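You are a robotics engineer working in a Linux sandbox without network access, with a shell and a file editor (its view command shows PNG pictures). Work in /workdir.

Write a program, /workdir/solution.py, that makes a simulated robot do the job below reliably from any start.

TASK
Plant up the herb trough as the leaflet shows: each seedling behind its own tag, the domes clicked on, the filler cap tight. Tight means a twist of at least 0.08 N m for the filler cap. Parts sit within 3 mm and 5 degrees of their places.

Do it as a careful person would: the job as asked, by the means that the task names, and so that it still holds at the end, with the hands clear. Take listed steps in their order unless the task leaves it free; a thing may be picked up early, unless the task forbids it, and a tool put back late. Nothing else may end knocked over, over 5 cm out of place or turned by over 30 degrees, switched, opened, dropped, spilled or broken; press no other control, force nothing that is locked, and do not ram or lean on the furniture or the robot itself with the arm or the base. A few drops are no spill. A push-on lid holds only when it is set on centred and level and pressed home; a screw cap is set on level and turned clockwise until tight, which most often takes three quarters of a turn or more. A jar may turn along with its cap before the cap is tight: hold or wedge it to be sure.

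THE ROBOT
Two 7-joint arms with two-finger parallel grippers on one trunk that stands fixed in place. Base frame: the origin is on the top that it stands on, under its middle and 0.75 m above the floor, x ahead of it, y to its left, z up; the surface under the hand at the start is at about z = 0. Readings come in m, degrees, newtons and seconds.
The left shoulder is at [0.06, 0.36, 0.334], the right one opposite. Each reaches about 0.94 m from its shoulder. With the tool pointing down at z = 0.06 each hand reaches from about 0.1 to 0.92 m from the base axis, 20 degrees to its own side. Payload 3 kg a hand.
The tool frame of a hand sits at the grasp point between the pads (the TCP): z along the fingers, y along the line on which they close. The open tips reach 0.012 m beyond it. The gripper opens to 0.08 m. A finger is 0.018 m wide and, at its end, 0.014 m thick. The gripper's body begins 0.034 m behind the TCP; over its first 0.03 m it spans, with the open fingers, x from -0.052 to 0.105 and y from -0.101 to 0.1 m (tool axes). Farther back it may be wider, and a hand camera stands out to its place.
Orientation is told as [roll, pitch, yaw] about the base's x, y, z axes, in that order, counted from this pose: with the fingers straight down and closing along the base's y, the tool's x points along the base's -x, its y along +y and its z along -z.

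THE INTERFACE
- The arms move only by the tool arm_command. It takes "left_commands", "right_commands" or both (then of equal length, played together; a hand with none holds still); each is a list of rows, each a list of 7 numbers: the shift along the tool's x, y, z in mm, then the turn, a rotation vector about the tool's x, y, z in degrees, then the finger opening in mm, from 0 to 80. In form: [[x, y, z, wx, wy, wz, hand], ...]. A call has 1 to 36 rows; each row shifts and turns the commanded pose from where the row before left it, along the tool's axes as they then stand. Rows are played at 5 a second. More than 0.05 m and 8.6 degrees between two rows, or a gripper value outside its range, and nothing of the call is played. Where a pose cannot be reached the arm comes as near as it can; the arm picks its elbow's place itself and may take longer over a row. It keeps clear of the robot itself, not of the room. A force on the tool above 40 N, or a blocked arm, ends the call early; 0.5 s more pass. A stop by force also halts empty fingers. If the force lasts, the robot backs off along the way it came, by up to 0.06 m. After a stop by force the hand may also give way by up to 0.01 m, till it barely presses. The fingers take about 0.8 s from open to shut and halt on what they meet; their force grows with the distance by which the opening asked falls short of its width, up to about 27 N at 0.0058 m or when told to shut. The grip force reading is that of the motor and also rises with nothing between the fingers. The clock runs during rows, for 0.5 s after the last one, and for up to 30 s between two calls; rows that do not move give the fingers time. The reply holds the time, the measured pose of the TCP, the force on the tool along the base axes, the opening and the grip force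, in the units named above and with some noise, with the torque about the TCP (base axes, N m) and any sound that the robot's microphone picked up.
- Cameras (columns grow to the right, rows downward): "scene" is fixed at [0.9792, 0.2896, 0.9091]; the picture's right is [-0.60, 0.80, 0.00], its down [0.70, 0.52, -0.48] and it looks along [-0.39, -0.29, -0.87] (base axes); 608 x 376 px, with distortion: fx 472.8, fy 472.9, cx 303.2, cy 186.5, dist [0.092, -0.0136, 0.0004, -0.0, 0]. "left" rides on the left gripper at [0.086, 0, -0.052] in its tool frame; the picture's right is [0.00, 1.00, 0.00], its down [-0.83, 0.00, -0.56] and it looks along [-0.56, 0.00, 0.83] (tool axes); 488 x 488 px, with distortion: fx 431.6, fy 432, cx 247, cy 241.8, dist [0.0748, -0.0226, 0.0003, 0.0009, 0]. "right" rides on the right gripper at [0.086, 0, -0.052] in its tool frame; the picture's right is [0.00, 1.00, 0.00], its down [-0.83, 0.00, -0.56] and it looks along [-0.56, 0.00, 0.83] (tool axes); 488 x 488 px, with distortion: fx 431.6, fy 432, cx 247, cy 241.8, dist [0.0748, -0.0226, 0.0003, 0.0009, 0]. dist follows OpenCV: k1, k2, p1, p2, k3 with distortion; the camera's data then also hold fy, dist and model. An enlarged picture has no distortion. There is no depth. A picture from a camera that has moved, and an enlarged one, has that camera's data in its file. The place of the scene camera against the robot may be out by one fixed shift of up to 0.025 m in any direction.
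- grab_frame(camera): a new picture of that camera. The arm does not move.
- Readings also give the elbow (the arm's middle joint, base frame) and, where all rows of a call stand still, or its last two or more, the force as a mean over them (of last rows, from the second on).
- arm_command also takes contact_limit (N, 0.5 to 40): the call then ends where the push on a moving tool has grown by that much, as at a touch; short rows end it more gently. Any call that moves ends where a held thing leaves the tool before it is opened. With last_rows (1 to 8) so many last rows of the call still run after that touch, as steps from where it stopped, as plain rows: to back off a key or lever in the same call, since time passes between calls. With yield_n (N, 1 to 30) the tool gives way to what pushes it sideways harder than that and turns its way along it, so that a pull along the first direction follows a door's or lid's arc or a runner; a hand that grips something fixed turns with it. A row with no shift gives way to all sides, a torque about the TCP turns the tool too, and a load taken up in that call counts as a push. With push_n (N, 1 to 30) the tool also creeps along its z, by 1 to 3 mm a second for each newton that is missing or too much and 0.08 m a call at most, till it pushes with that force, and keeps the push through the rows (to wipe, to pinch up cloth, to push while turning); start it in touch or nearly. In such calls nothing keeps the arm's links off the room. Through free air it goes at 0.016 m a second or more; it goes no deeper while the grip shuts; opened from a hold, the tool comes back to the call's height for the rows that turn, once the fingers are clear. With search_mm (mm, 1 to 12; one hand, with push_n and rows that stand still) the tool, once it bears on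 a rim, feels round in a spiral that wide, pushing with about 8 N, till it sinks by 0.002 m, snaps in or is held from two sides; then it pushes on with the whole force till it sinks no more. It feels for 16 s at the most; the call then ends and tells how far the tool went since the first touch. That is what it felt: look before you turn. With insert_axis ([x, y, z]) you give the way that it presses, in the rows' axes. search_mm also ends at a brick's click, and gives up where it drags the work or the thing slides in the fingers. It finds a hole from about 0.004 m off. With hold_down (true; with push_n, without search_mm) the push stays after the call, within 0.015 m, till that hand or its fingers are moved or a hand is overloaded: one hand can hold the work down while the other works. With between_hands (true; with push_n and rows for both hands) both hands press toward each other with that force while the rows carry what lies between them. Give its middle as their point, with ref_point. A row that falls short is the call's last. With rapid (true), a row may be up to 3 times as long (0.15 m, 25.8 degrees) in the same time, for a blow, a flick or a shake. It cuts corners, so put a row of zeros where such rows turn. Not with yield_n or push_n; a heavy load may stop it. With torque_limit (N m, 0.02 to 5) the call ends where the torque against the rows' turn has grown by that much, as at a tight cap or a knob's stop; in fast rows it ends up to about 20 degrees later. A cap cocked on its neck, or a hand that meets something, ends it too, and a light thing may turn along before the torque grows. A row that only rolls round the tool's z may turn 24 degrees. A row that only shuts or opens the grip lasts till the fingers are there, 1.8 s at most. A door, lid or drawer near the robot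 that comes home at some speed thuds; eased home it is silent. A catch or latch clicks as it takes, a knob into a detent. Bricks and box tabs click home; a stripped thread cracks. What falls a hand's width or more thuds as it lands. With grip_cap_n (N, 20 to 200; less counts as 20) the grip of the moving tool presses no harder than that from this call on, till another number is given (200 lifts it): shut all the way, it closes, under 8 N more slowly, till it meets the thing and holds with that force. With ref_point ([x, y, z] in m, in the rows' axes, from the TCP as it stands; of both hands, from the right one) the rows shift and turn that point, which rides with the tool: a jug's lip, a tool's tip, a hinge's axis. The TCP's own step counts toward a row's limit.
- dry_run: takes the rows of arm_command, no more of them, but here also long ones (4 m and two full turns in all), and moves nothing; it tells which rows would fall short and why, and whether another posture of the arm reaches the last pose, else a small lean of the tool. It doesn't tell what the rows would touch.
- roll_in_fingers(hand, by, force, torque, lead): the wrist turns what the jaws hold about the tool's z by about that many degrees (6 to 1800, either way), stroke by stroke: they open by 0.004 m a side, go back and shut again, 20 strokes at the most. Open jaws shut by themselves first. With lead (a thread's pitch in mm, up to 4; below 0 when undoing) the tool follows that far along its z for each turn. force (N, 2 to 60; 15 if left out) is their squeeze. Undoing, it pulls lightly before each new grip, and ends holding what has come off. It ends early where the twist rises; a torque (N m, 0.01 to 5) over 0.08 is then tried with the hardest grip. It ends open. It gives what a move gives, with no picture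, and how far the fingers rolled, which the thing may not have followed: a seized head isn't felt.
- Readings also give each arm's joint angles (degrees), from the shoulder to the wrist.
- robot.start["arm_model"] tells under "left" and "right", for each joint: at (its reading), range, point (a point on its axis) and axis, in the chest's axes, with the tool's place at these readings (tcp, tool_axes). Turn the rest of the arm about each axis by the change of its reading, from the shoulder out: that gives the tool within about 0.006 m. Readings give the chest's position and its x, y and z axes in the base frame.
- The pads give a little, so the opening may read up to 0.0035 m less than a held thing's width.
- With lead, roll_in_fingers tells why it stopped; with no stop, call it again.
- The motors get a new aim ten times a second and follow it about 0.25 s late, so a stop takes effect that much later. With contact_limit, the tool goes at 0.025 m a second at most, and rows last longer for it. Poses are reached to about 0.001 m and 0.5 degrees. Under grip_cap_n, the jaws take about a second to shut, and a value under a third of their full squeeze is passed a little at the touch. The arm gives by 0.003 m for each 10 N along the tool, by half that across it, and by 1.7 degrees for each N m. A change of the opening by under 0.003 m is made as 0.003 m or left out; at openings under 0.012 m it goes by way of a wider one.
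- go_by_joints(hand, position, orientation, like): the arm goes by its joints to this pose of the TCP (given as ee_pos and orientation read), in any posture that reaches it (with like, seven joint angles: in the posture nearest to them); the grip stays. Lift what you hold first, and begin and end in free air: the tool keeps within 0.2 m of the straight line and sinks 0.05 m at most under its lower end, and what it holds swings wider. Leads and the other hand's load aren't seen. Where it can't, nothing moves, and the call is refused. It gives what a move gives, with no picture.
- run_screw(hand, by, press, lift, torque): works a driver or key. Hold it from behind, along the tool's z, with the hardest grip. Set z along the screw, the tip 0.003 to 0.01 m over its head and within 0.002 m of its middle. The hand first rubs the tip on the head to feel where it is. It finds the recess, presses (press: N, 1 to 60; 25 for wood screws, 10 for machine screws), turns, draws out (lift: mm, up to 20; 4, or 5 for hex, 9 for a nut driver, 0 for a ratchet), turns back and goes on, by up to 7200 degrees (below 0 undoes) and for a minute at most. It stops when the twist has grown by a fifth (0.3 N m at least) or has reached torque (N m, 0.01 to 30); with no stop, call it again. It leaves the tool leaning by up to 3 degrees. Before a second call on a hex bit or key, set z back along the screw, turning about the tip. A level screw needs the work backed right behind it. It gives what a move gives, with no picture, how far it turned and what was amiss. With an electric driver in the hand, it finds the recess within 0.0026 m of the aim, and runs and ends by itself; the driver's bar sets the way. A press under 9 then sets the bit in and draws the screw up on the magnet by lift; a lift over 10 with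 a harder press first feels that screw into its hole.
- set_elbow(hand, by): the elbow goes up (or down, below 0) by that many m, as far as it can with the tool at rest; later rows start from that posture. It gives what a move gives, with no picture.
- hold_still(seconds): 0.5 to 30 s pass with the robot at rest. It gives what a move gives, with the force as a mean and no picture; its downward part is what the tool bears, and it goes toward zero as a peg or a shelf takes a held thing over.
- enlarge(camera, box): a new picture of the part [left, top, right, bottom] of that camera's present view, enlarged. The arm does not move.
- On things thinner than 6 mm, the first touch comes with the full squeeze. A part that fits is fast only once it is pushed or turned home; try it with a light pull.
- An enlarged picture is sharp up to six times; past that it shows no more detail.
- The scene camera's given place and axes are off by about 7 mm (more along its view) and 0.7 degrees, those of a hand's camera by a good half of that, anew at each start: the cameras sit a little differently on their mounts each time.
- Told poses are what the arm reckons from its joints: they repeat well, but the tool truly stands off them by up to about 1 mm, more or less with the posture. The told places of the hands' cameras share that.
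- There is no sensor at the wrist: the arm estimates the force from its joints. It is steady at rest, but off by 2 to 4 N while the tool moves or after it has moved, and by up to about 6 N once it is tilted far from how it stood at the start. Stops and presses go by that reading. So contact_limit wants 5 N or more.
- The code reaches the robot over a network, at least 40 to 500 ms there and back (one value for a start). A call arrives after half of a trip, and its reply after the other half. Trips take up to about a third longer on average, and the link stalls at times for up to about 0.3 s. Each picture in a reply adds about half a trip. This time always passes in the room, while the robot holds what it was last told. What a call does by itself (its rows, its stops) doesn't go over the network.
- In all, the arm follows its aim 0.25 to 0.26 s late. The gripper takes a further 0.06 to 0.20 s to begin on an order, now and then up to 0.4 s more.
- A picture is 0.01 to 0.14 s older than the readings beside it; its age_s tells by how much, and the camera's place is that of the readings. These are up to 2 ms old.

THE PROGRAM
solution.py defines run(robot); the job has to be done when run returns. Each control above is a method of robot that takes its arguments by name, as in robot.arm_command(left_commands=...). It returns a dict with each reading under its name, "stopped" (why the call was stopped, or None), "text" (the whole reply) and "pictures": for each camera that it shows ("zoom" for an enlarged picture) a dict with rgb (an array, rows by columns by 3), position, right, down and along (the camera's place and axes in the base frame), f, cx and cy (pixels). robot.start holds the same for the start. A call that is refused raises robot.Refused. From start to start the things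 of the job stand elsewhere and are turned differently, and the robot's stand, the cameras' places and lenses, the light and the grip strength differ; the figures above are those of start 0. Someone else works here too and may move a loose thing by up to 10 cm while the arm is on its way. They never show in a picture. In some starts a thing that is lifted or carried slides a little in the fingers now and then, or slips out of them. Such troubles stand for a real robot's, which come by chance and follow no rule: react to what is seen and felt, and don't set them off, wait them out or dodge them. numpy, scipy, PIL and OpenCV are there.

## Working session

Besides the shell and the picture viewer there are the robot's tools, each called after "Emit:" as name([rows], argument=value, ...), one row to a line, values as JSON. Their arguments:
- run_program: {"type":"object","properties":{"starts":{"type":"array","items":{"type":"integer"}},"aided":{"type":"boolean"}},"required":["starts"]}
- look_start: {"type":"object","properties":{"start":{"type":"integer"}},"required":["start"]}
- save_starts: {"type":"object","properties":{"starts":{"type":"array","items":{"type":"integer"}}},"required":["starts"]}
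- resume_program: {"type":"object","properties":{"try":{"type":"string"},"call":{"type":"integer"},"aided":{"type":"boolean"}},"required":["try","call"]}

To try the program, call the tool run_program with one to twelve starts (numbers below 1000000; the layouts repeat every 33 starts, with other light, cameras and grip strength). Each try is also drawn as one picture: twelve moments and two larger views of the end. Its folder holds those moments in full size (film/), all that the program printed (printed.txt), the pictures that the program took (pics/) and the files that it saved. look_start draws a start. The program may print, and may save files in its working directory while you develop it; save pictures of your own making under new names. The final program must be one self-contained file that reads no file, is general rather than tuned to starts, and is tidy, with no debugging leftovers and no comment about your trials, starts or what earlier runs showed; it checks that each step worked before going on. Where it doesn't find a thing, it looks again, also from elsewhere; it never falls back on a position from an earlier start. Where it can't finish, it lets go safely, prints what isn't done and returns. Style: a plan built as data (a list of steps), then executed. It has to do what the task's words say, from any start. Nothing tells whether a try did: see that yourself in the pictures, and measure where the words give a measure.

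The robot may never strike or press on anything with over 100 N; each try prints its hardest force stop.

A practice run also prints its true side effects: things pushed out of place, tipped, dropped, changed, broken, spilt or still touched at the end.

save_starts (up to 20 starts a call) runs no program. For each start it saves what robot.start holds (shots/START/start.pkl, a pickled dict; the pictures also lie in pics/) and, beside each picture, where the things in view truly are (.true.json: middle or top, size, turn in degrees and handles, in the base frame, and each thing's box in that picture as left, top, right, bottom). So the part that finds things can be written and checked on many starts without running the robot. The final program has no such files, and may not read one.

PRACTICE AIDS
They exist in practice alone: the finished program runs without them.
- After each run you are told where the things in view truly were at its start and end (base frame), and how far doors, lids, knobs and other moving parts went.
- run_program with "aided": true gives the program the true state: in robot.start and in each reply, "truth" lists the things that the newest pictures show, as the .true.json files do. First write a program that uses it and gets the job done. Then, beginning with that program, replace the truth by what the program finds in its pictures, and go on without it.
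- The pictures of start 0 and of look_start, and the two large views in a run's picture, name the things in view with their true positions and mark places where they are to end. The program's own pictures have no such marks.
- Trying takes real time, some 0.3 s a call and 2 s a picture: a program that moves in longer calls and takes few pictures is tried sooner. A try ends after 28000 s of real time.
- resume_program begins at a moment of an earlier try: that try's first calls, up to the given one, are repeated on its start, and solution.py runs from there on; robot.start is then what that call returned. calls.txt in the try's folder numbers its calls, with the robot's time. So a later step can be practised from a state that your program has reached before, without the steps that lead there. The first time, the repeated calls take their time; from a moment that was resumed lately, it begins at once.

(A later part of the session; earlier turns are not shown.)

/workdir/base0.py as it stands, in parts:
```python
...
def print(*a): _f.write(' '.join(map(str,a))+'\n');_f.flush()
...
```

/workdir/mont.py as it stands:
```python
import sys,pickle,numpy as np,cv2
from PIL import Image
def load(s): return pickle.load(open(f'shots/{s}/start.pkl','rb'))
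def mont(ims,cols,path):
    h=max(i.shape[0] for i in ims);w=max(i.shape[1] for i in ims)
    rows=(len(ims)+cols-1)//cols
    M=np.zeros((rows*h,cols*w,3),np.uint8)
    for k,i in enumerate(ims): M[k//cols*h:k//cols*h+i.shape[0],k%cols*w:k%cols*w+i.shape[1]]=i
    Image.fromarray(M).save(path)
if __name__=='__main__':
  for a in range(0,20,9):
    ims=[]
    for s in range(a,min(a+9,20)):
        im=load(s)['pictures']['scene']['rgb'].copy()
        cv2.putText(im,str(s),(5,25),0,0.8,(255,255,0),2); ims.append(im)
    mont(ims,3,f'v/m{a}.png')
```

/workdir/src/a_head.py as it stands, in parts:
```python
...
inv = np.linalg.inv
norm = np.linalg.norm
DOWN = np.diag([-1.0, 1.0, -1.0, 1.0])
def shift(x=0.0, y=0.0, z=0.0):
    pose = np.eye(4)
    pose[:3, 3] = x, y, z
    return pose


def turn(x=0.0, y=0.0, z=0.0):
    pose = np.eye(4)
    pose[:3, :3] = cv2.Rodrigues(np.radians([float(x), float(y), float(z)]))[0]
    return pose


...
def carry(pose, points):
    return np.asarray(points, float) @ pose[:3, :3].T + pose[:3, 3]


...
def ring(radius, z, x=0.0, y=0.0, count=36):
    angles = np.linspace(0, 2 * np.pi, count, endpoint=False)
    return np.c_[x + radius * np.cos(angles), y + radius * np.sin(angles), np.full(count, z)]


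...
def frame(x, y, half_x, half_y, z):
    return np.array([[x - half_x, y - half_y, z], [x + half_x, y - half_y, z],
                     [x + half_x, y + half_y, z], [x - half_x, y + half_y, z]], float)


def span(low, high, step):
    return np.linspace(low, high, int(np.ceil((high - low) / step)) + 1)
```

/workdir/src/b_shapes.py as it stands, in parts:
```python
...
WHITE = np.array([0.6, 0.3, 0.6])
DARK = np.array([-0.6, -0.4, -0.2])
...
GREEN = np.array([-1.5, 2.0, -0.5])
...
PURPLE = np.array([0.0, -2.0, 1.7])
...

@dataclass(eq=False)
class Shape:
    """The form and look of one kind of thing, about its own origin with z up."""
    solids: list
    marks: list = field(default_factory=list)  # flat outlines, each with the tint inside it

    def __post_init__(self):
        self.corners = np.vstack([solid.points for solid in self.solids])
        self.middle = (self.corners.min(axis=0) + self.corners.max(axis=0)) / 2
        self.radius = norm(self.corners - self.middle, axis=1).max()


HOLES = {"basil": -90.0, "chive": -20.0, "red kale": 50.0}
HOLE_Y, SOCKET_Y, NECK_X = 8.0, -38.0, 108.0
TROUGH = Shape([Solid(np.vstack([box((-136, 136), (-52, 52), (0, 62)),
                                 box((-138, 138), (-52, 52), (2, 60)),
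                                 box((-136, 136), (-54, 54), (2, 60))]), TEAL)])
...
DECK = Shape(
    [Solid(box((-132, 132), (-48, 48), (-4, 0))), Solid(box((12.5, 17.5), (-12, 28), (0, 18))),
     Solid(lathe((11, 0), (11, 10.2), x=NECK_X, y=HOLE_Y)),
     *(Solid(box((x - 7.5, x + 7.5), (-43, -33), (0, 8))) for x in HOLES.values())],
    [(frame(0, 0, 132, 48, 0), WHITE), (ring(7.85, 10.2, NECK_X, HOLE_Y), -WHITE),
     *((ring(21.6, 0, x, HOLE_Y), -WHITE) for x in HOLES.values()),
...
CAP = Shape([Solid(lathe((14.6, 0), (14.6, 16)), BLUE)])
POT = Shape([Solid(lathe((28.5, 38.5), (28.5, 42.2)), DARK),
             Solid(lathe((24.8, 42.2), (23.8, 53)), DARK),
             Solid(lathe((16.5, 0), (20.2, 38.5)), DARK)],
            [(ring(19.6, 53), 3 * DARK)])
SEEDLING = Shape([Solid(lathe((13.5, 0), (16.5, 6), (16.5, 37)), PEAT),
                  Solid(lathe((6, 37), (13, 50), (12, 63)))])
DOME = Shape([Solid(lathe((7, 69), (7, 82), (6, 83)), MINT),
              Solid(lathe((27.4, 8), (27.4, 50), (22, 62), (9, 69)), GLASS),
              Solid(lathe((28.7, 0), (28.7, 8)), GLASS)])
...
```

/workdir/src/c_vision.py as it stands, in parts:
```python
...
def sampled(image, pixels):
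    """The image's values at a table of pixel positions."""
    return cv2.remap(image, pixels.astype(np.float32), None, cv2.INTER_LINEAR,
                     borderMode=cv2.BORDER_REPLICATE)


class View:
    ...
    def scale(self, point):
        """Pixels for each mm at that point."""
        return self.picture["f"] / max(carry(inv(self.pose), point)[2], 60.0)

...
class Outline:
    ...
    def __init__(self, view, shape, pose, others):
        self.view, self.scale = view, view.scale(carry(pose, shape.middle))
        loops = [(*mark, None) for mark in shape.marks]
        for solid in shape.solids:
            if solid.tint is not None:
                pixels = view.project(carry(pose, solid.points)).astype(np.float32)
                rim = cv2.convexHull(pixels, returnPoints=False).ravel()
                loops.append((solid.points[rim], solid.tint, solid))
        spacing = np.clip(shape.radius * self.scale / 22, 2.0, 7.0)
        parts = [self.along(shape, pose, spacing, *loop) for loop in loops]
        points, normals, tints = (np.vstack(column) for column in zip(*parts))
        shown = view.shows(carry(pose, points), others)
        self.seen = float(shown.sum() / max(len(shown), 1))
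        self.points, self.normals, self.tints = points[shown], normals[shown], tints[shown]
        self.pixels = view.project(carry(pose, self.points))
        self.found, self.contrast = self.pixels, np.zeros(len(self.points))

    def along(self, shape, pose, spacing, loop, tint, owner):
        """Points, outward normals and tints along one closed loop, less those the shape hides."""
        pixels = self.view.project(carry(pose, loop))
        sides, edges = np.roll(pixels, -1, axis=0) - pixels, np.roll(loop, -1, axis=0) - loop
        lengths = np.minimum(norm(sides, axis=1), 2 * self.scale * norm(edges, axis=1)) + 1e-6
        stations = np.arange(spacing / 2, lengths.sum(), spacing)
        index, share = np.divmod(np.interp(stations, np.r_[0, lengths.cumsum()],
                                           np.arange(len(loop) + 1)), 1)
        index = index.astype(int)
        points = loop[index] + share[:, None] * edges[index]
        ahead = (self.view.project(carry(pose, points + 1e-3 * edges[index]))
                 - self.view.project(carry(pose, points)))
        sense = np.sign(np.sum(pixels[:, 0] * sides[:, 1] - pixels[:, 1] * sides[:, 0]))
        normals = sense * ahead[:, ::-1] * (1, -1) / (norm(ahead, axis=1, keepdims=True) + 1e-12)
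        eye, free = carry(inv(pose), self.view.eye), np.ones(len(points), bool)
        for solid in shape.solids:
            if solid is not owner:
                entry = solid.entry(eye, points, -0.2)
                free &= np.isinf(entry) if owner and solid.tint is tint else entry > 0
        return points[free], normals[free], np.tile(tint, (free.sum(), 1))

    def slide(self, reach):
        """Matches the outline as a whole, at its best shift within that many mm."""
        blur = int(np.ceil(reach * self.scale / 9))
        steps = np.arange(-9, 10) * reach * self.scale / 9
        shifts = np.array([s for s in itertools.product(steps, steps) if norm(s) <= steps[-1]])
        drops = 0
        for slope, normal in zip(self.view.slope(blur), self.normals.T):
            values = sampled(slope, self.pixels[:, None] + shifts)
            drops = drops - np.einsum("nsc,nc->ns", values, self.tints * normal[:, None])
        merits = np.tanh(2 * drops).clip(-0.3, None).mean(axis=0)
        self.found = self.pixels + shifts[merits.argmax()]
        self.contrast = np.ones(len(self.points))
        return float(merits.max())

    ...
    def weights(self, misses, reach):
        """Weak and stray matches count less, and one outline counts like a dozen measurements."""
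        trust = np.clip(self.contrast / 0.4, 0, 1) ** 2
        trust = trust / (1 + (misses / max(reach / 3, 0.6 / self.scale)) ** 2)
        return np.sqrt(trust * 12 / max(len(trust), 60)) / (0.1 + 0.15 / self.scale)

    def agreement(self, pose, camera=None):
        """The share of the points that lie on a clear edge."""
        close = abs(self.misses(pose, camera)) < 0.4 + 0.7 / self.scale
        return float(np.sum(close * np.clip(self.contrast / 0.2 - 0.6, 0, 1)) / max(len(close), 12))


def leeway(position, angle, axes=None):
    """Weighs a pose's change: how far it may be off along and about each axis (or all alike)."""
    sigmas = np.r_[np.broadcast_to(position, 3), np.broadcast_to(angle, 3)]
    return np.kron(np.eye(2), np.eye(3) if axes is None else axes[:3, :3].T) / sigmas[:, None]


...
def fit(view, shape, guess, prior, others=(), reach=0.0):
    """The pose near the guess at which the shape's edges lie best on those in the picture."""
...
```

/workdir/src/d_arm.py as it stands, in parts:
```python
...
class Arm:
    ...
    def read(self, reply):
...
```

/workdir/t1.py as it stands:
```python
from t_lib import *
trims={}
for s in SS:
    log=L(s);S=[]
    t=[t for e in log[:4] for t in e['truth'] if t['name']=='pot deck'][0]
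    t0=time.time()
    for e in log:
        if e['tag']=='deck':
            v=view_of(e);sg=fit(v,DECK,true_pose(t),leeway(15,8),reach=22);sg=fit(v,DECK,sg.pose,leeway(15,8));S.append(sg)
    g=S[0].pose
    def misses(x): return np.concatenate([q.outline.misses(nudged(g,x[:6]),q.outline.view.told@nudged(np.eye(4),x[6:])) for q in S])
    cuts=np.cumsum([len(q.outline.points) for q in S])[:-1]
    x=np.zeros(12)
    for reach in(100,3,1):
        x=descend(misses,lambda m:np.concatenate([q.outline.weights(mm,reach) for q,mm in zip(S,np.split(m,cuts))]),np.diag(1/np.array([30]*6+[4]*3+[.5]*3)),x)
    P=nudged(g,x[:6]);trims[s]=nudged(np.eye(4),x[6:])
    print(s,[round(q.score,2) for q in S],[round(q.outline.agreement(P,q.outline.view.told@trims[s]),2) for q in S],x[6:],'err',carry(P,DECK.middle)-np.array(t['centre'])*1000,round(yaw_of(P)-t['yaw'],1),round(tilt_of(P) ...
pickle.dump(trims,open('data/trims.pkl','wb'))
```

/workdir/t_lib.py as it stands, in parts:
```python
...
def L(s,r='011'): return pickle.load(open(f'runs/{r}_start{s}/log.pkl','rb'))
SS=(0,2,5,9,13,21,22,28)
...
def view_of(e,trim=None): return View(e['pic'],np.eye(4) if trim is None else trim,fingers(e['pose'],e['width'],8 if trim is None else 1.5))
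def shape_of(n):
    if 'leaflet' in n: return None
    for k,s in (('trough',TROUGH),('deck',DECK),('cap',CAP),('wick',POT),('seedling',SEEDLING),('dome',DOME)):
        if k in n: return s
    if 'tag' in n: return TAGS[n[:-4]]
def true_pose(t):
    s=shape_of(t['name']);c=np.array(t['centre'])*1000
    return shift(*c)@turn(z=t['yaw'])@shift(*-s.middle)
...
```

View /workdir/v/a.png

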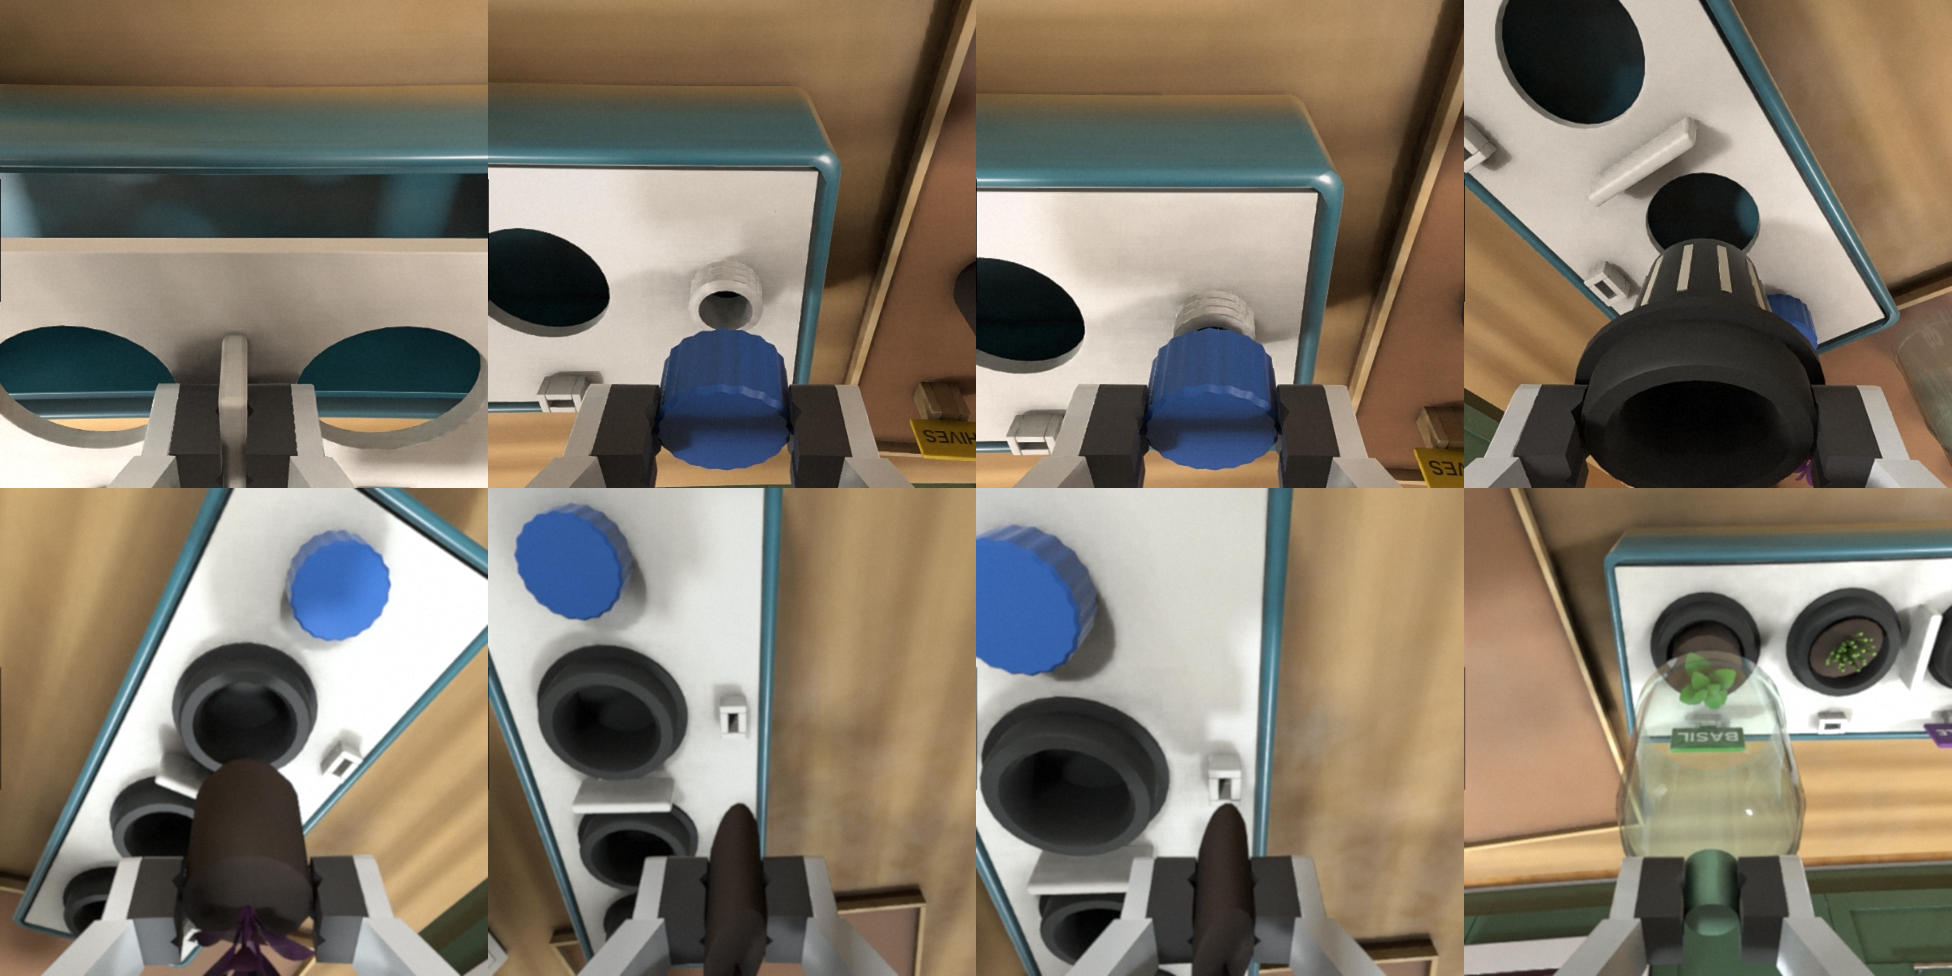

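```bash
cd /workdir && python - <<'E'
import re
p='src/c_vision.py';s=open(p).read()
s=s.replace('''        loops = [(*mark, None) for mark in shape.marks]
''','''        loops = list(shape.marks)
''')
s=s.replace("loops.append((solid.points[rim], solid.tint, solid))","loops.append(Loop(solid.points[rim], solid.tint, owner=solid))")
s=s.replace("parts = [self.along(shape, pose, spacing, *loop) for loop in loops]\n        points, normals, tints = (np.vstack(column) for column in zip(*parts))","parts = [self.along(shape, pose, spacing, loop) for loop in loops]\n        points, normals, tints, doubts = (np.concatenate(column) for column in zip(*parts))")
s=s.replace("        self.pixels = view.project(carry(pose, self.points))\n","        self.doubts = doubts[shown]\n        self.pixels = view.project(carry(pose, self.points))\n")
a=s.index("    def along(");b=s.index("    def slide(")
s=s[:a]+'''    def along(self, shape, pose, spacing, loop):
        """Points on a loop, with outward normals, tints and the width of wall seen beside them."""
        def project(points):
            return self.view.project(carry(pose, points))

        pixels = project(loop.points)
        sides = np.roll(pixels, -1, axis=0) - pixels
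        edges = np.roll(loop.points, -1, axis=0) - loop.points
        lengths = np.minimum(norm(sides, axis=1), 2 * self.scale * norm(edges, axis=1)) + 1e-6
        stations = np.interp(np.arange(spacing / 2, lengths.sum(), spacing),
                             np.r_[0, lengths.cumsum()], np.arange(len(pixels) + 1))
        index = stations.astype(int)
        points = loop.points[index] + (stations - index)[:, None] * edges[index]
        ahead = project(points + 1e-3 * edges[index]) - project(points)
        sense = np.sign(np.sum(pixels[:, 0] * sides[:, 1] - pixels[:, 1] * sides[:, 0]))
        normals = sense * ahead[:, ::-1] * (1, -1) / (norm(ahead, axis=1, keepdims=True) + 1e-12)
        wall = project(points - (0, 0, loop.wall)) - project(points)
        doubts = np.sum(wall * normals, axis=1).clip(0, None) / self.scale
        eye, free = carry(inv(pose), self.view.eye), np.ones(len(points), bool)
        for solid in shape.solids:
            if solid is not loop.owner:
                entry = solid.entry(eye, points, -0.2)
                free &= np.isinf(entry) if solid.tint is loop.tint else entry > 0
        return points[free], normals[free], np.tile(loop.tint, (free.sum(), 1)), doubts[free]

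'''+s[b:]
s=s.replace("/ (0.1 + 0.15 / self.scale)","/ (0.1 + 0.15 / self.scale + self.doubts / 2)")
s=s.replace("< 0.4 + 0.7 / self.scale\n","< 0.4 + 0.7 / self.scale + self.doubts\n")
open(p,'w').write(s)
p='src/b_shapes.py';s=open(p).read()
s=s.replace('''@dataclass(eq=False)
class Shape:''','''@dataclass
class Loop:
    """A closed edge, with the tint inside it."""
    points: np.ndarray
    tint: np.ndarray
    wall: float = 0.0  # depth of the wall that drops from it: outside it, or (below 0) inside
    owner: Solid = None


@dataclass(eq=False)
class Shape:''')
s=s.replace("  # flat outlines, each with the tint inside it","  # edges other than silhouettes")
a=s.index("    [(frame(0, 0, 132");b=s.index("CAP = ")
s=s[:a]+'''    [Loop(frame(0, 0, 132, 48, 0), WHITE, 4), Loop(ring(7.85, 10.2, NECK_X, HOLE_Y), -WHITE, -4),
     *(Loop(ring(21.6, 0, x, HOLE_Y), -WHITE, -4) for x in HOLES.values()),
     *(Loop(frame(x, SOCKET_Y, 4.5, 2, 8), -WHITE, -4) for x in HOLES.values())])
'''+s[b:]
s=s.replace("[(ring(19.6, 53), 3 * DARK)]","[Loop(ring(19.6, 53), 3 * DARK, -2)]")
open(p,'w').write(s)
p='t1.py';s=open(p).read()
s=s.replace("if e['tag']=='deck':","if e['tag'] in('deck','survey') and e['side']=='right':").replace("S.append(sg)","S+=[sg]*(sg.score>.8 and sg.outline.seen>.6)")
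open(p,'w').write(s)
E
python t1.py
```

```text
0 [1.0, 1.0, 1.0, 1.0] [1.0, 1.0, 1.0, 1.0] [-1.71  1.29 -0.71  0.03  0.07 -0.16] err [-0.13 -0.45  0.98] 0.0 9.0 9 med 0.07 0.4
2 [1.0, 1.0, 1.0, 1.0, 1.0, 1.0] [1.0, 1.0, 1.0, 1.0, 1.0, 1.0] [-3.35 -3.49  4.1   0.58 -0.16 -0.25] err [-0.4   0.03  3.3 ] 0.1 1.7 2 med 0.11 0.5
5 [1.0, 1.0, 1.0, 1.0, 1.0] [1.0, 1.0, 1.0, 1.0, 1.0] [ 0.57  2.86 -8.71 -0.21  0.1  -0.15] err [ 0.22 -0.04  0.26] -0.3 2.0 2 med 0.14 0.4
9 [1.0, 1.0, 1.0, 1.0] [1.0, 1.0, 1.0, 1.0] [-1.19 -0.42 -7.33 -0.01 -0.04 -0.11] err [ 0.92 -0.48  0.77] 0.1 11.9 12 med 0.11 0.4
13 [1.0, 1.0, 1.0, 1.0] [1.0, 1.0, 1.0, 1.0] [ 1.97 -0.22  2.57  0.21 -0.09 -0.36] err [-1.12  0.5  -0.53] 0.7 0.2 0 med 0.1 0.3
21 [1.0, 1.0, 1.0, 1.0, 1.0] [1.0, 1.0, 1.0, 1.0, 1.0] [4.24 1.62 5.34 0.1  0.24 0.01] err [-0.17 -0.24  1.62] -0.2 5.0 5 med 0.09 0.4
22 [1.0, 1.0, 1.0, 1.0, 1.0] [1.0, 1.0, 1.0, 1.0, 1.0] [-0.41 -1.06 -3.66  0.35  0.37  0.04] err [0.42 0.07 0.6 ] 0.0 2.0 2 med 0.12 0.4
28 [0.99, 1.0, 1.0, 1.0] [0.99, 1.0, 1.0, 1.0] [-2.29  0.62  5.55  0.15 -0.07 -0.34] err [-0.05 -0.24  3.39] -0.1 0.1 0 med 0.09 0.4
```

```bash
cd /workdir && cat >> t_lib.py <<'E'
import json
from mont import load
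def start_entries(s):
    st=load(s);out=[]
    for side in('left','right'):
        r,p,y=st[side+'_orientation'];pose=shift(*(1000*np.array(st[side+'_ee_pos'])))@turn(z=y)@turn(y=p)@turn(x=r)@DOWN
        out.append(dict(tag='start',side=side,pic=st['pictures'][side],pose=pose,width=80,truth=json.load(open(f'shots/{s}/pics/000_{side}.true.json'))['things']))
    return out
E
cat > t2.py <<'E'
from t_lib import *
import collections
R=collections.defaultdict(list)
E=[(s,e) for s in SS for e in L(s)[:4]]+[(s,e) for s in range(33) for e in start_entries(s)]
probe={POT:ring(21.7,53),CAP:ring(9,16),SEEDLING:ring(15,37),DOME:ring(3,77),DECK:frame(0,0,125,42,0),TROUGH:frame(0,0,130,52.5,62)}
for s,e in E:
    v=view_of(e);med=np.median(v.log.reshape(-1,3),axis=0);R['median'].append([med.mean(),med[0]-med[1],med[2]-med[1],1,1])
    for t in e['truth']:
        sh=shape_of(t['name'])
        if sh is None or t['tilt']>15: continue
        sg=fit(v,sh,true_pose(t),leeway((15,15,4),(5,5,5) if sh is DECK else (.5,.5,5)),reach=12)
        if sg.outline.seen<.7: continue
        P=probe.get(sh,np.c_[span(-16,16,2),np.zeros(17),np.full(17,37)])
        c=np.median(sampled(v.log,v.project(carry(sg.pose,P))[None])[0],axis=0)
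        R[t['name']].append([c.mean()-med.mean(),c[0]-c[1],c[2]-c[1],sg.score,np.median(sg.outline.contrast)])
        if sh is SEEDLING:
            c=sampled(v.log,v.project(carry(sg.pose,np.vstack([ring(r,z) for r in(3,6,9) for z in (48,56)])))[None])[0]
            k=c@(PURPLE if 'kale' in t['name'] else GREEN)+c.mean(1)*.5;c=c[k>=np.percentile(k,70)].mean(0)
            R['leaf '+t['name']].append([c.mean()-med.mean(),c[0]-c[1],c[2]-c[1],(c[1]-c[0])/(c[1]-c[2]),0])
for n,r in R.items():
    r=np.array(r);print(f'{n:24}',len(r),*[f"{k} {np.percentile(r[:,i],[0,10,50,90,100])}" for i,k in enumerate(['L','r-g','b-g','sc','con'])])
E
python t2.py
```

```text
median                   98 L [4.61 4.79 4.93 5.06 5.16] r-g [-0.12  0.03  0.2   0.26  0.42] b-g [-0.47 -0.4  -0.32 -0.2  -0.13] sc [1. 1. 1. 1. 1.] con [1. 1. 1. 1. 1.]
herb trough              9 L [-0.26 -0.24 -0.04  0.29  0.33] r-g [-0.31 -0.3  -0.22 -0.07 -0.06] b-g [-0.12 -0.08  0.01  0.02  0.03] sc [0.57 0.65 0.97 0.98 0.98] con [0.36 0.51 0.8  0.85 0.89]
wick pot                 61 L [-0.66 -0.56 -0.38 -0.03  0.17] r-g [-0.03 -0.02  0.    0.04  0.08] b-g [-0.15 -0.08 -0.04 -0.02 -0.  ] sc [0.75 0.86 0.94 1.   1.  ] con [0.64 0.79 0.91 1.1  1.4 ]
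filler cap               22 L [-0.07 -0.06  0.1   0.53  0.62] r-g [-0.49 -0.46 -0.3  -0.19 -0.16] b-g [0.12 0.15 0.36 0.44 0.47] sc [0.69 0.92 0.97 1.   1.  ] con [0.71 0.79 1.02 1.16 1.23]
pot deck                 10 L [0.45 0.49 0.54 0.59 0.61] r-g [-0.02 -0.    0.    0.03  0.04] b-g [-0.04 -0.04 -0.    0.    0.  ] sc [0.99 1.   1.   1.   1.  ] con [1.42 1.42 1.49 1.57 1.57]
basil seedling           38 L [-0.93 -0.61 -0.51 -0.34 -0.23] r-g [-0.02  0.02  0.12  0.16  0.19] b-g [-0.35 -0.3  -0.22 -0.16 -0.12] sc [0.63 0.91 1.   1.   1.  ] con [0.56 0.62 0.87 1.   1.03]
leaf basil seedling      38 L [-0.92 -0.56 -0.33 -0.2  -0.04] r-g [-0.62 -0.58 -0.54 -0.48 -0.45] b-g [-1.07 -0.99 -0.88 -0.78 -0.74] sc [0.47 0.53 0.59 0.67 0.73] con [0. 0. 0. 0. 0.]
basil tag                38 L [-0.6  -0.43 -0.08  0.05  0.11] r-g [-0.63 -0.5  -0.42 -0.35 -0.23] b-g [-0.89 -0.75 -0.63 -0.58 -0.55] sc [0.4  0.42 0.51 0.54 0.57] con [0.01 0.07 0.59 0.82 0.86]
chive seedling           40 L [-0.76 -0.63 -0.41 -0.33 -0.23] r-g [0.01 0.1  0.16 0.2  0.24] b-g [-0.33 -0.26 -0.22 -0.14 -0.13] sc [0.7  0.77 0.96 1.   1.  ] con [0.52 0.66 0.79 0.95 1.03]
leaf chive seedling      40 L [-0.85 -0.72 -0.5  -0.35 -0.23] r-g [-0.25 -0.22 -0.19 -0.15 -0.11] b-g [-1.02 -0.9  -0.78 -0.71 -0.61] sc [0.14 0.17 0.24 0.28 0.34] con [0. 0. 0. 0. 0.]
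chive tag                18 L [-0.4  -0.38 -0.11  0.27  0.34] r-g [0.   0.05 0.2  0.28 0.32] b-g [-1.4  -1.31 -1.17 -0.62 -0.53] sc [0.41 0.5  0.68 0.75 0.87] con [0.53 0.65 0.79 1.07 1.16]
red kale seedling        18 L [-0.94 -0.86 -0.55 -0.5  -0.36] r-g [0.17 0.18 0.22 0.29 0.33] b-g [-0.16 -0.14 -0.09 -0.03  0.02] sc [0.81 0.9  1.   1.   1.  ] con [0.55 0.63 0.81 1.05 1.12]
leaf red kale seedling   18 L [-1.45 -0.88 -0.62 -0.45 -0.43] r-g [0.45 0.5  0.57 0.62 1.01] b-g [0.34 0.36 0.45 0.53 0.66] sc [1.05 1.09 1.23 1.55 1.64] con [0. 0. 0. 0. 0.]
red kale tag             40 L [-0.55 -0.42 -0.11  0.07  0.13] r-g [0.3  0.4  0.44 0.55 0.65] b-g [-0.29  0.38  0.43  0.52  0.57] sc [0.27 0.44 0.51 0.57 0.74] con [0.02 0.66 0.88 1.09 1.16]
clear dome               38 L [0.21 0.33 0.43 0.53 0.59] r-g [-0.22 -0.19 -0.16 -0.07 -0.03] b-g [-0.26 -0.21 -0.14 -0.04  0.  ] sc [0.5  0.59 0.7  0.78 0.92] con [0.57 0.62 0.72 0.84 0.95]
```

```bash
cd /workdir && cat > t3.py <<'E'
from t_lib import *
ims=[]
def crop(e,c,r,k=600):
    v=view_of(e);u=v.project(c[None])[0];h=r*v.scale(c)
    M=np.array([[k/2/h,0,k/2-u[0]*k/2/h],[0,k/2/h,k/2-u[1]*k/2/h]])
    return cv2.warpAffine(e['pic']['rgb'],M,(k,k),flags=cv2.INTER_CUBIC)
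for s,k,z,r in((5,8,34,60),(22,8,34,60),(2,8,45,60),(13,9,45,60)):
    e=L(s)[k];ims.append(crop(e,np.r_[e['pose'][:2,3],z],r,480))
for r,k in(('009',6),('009',7),('010',0),('009',17)): ims.append(L(3,r)[k][2]['rgb'][8:,4:484])
mont(ims,4,'v/a.png')
E
python t3.py
```

```text
(no output)
```

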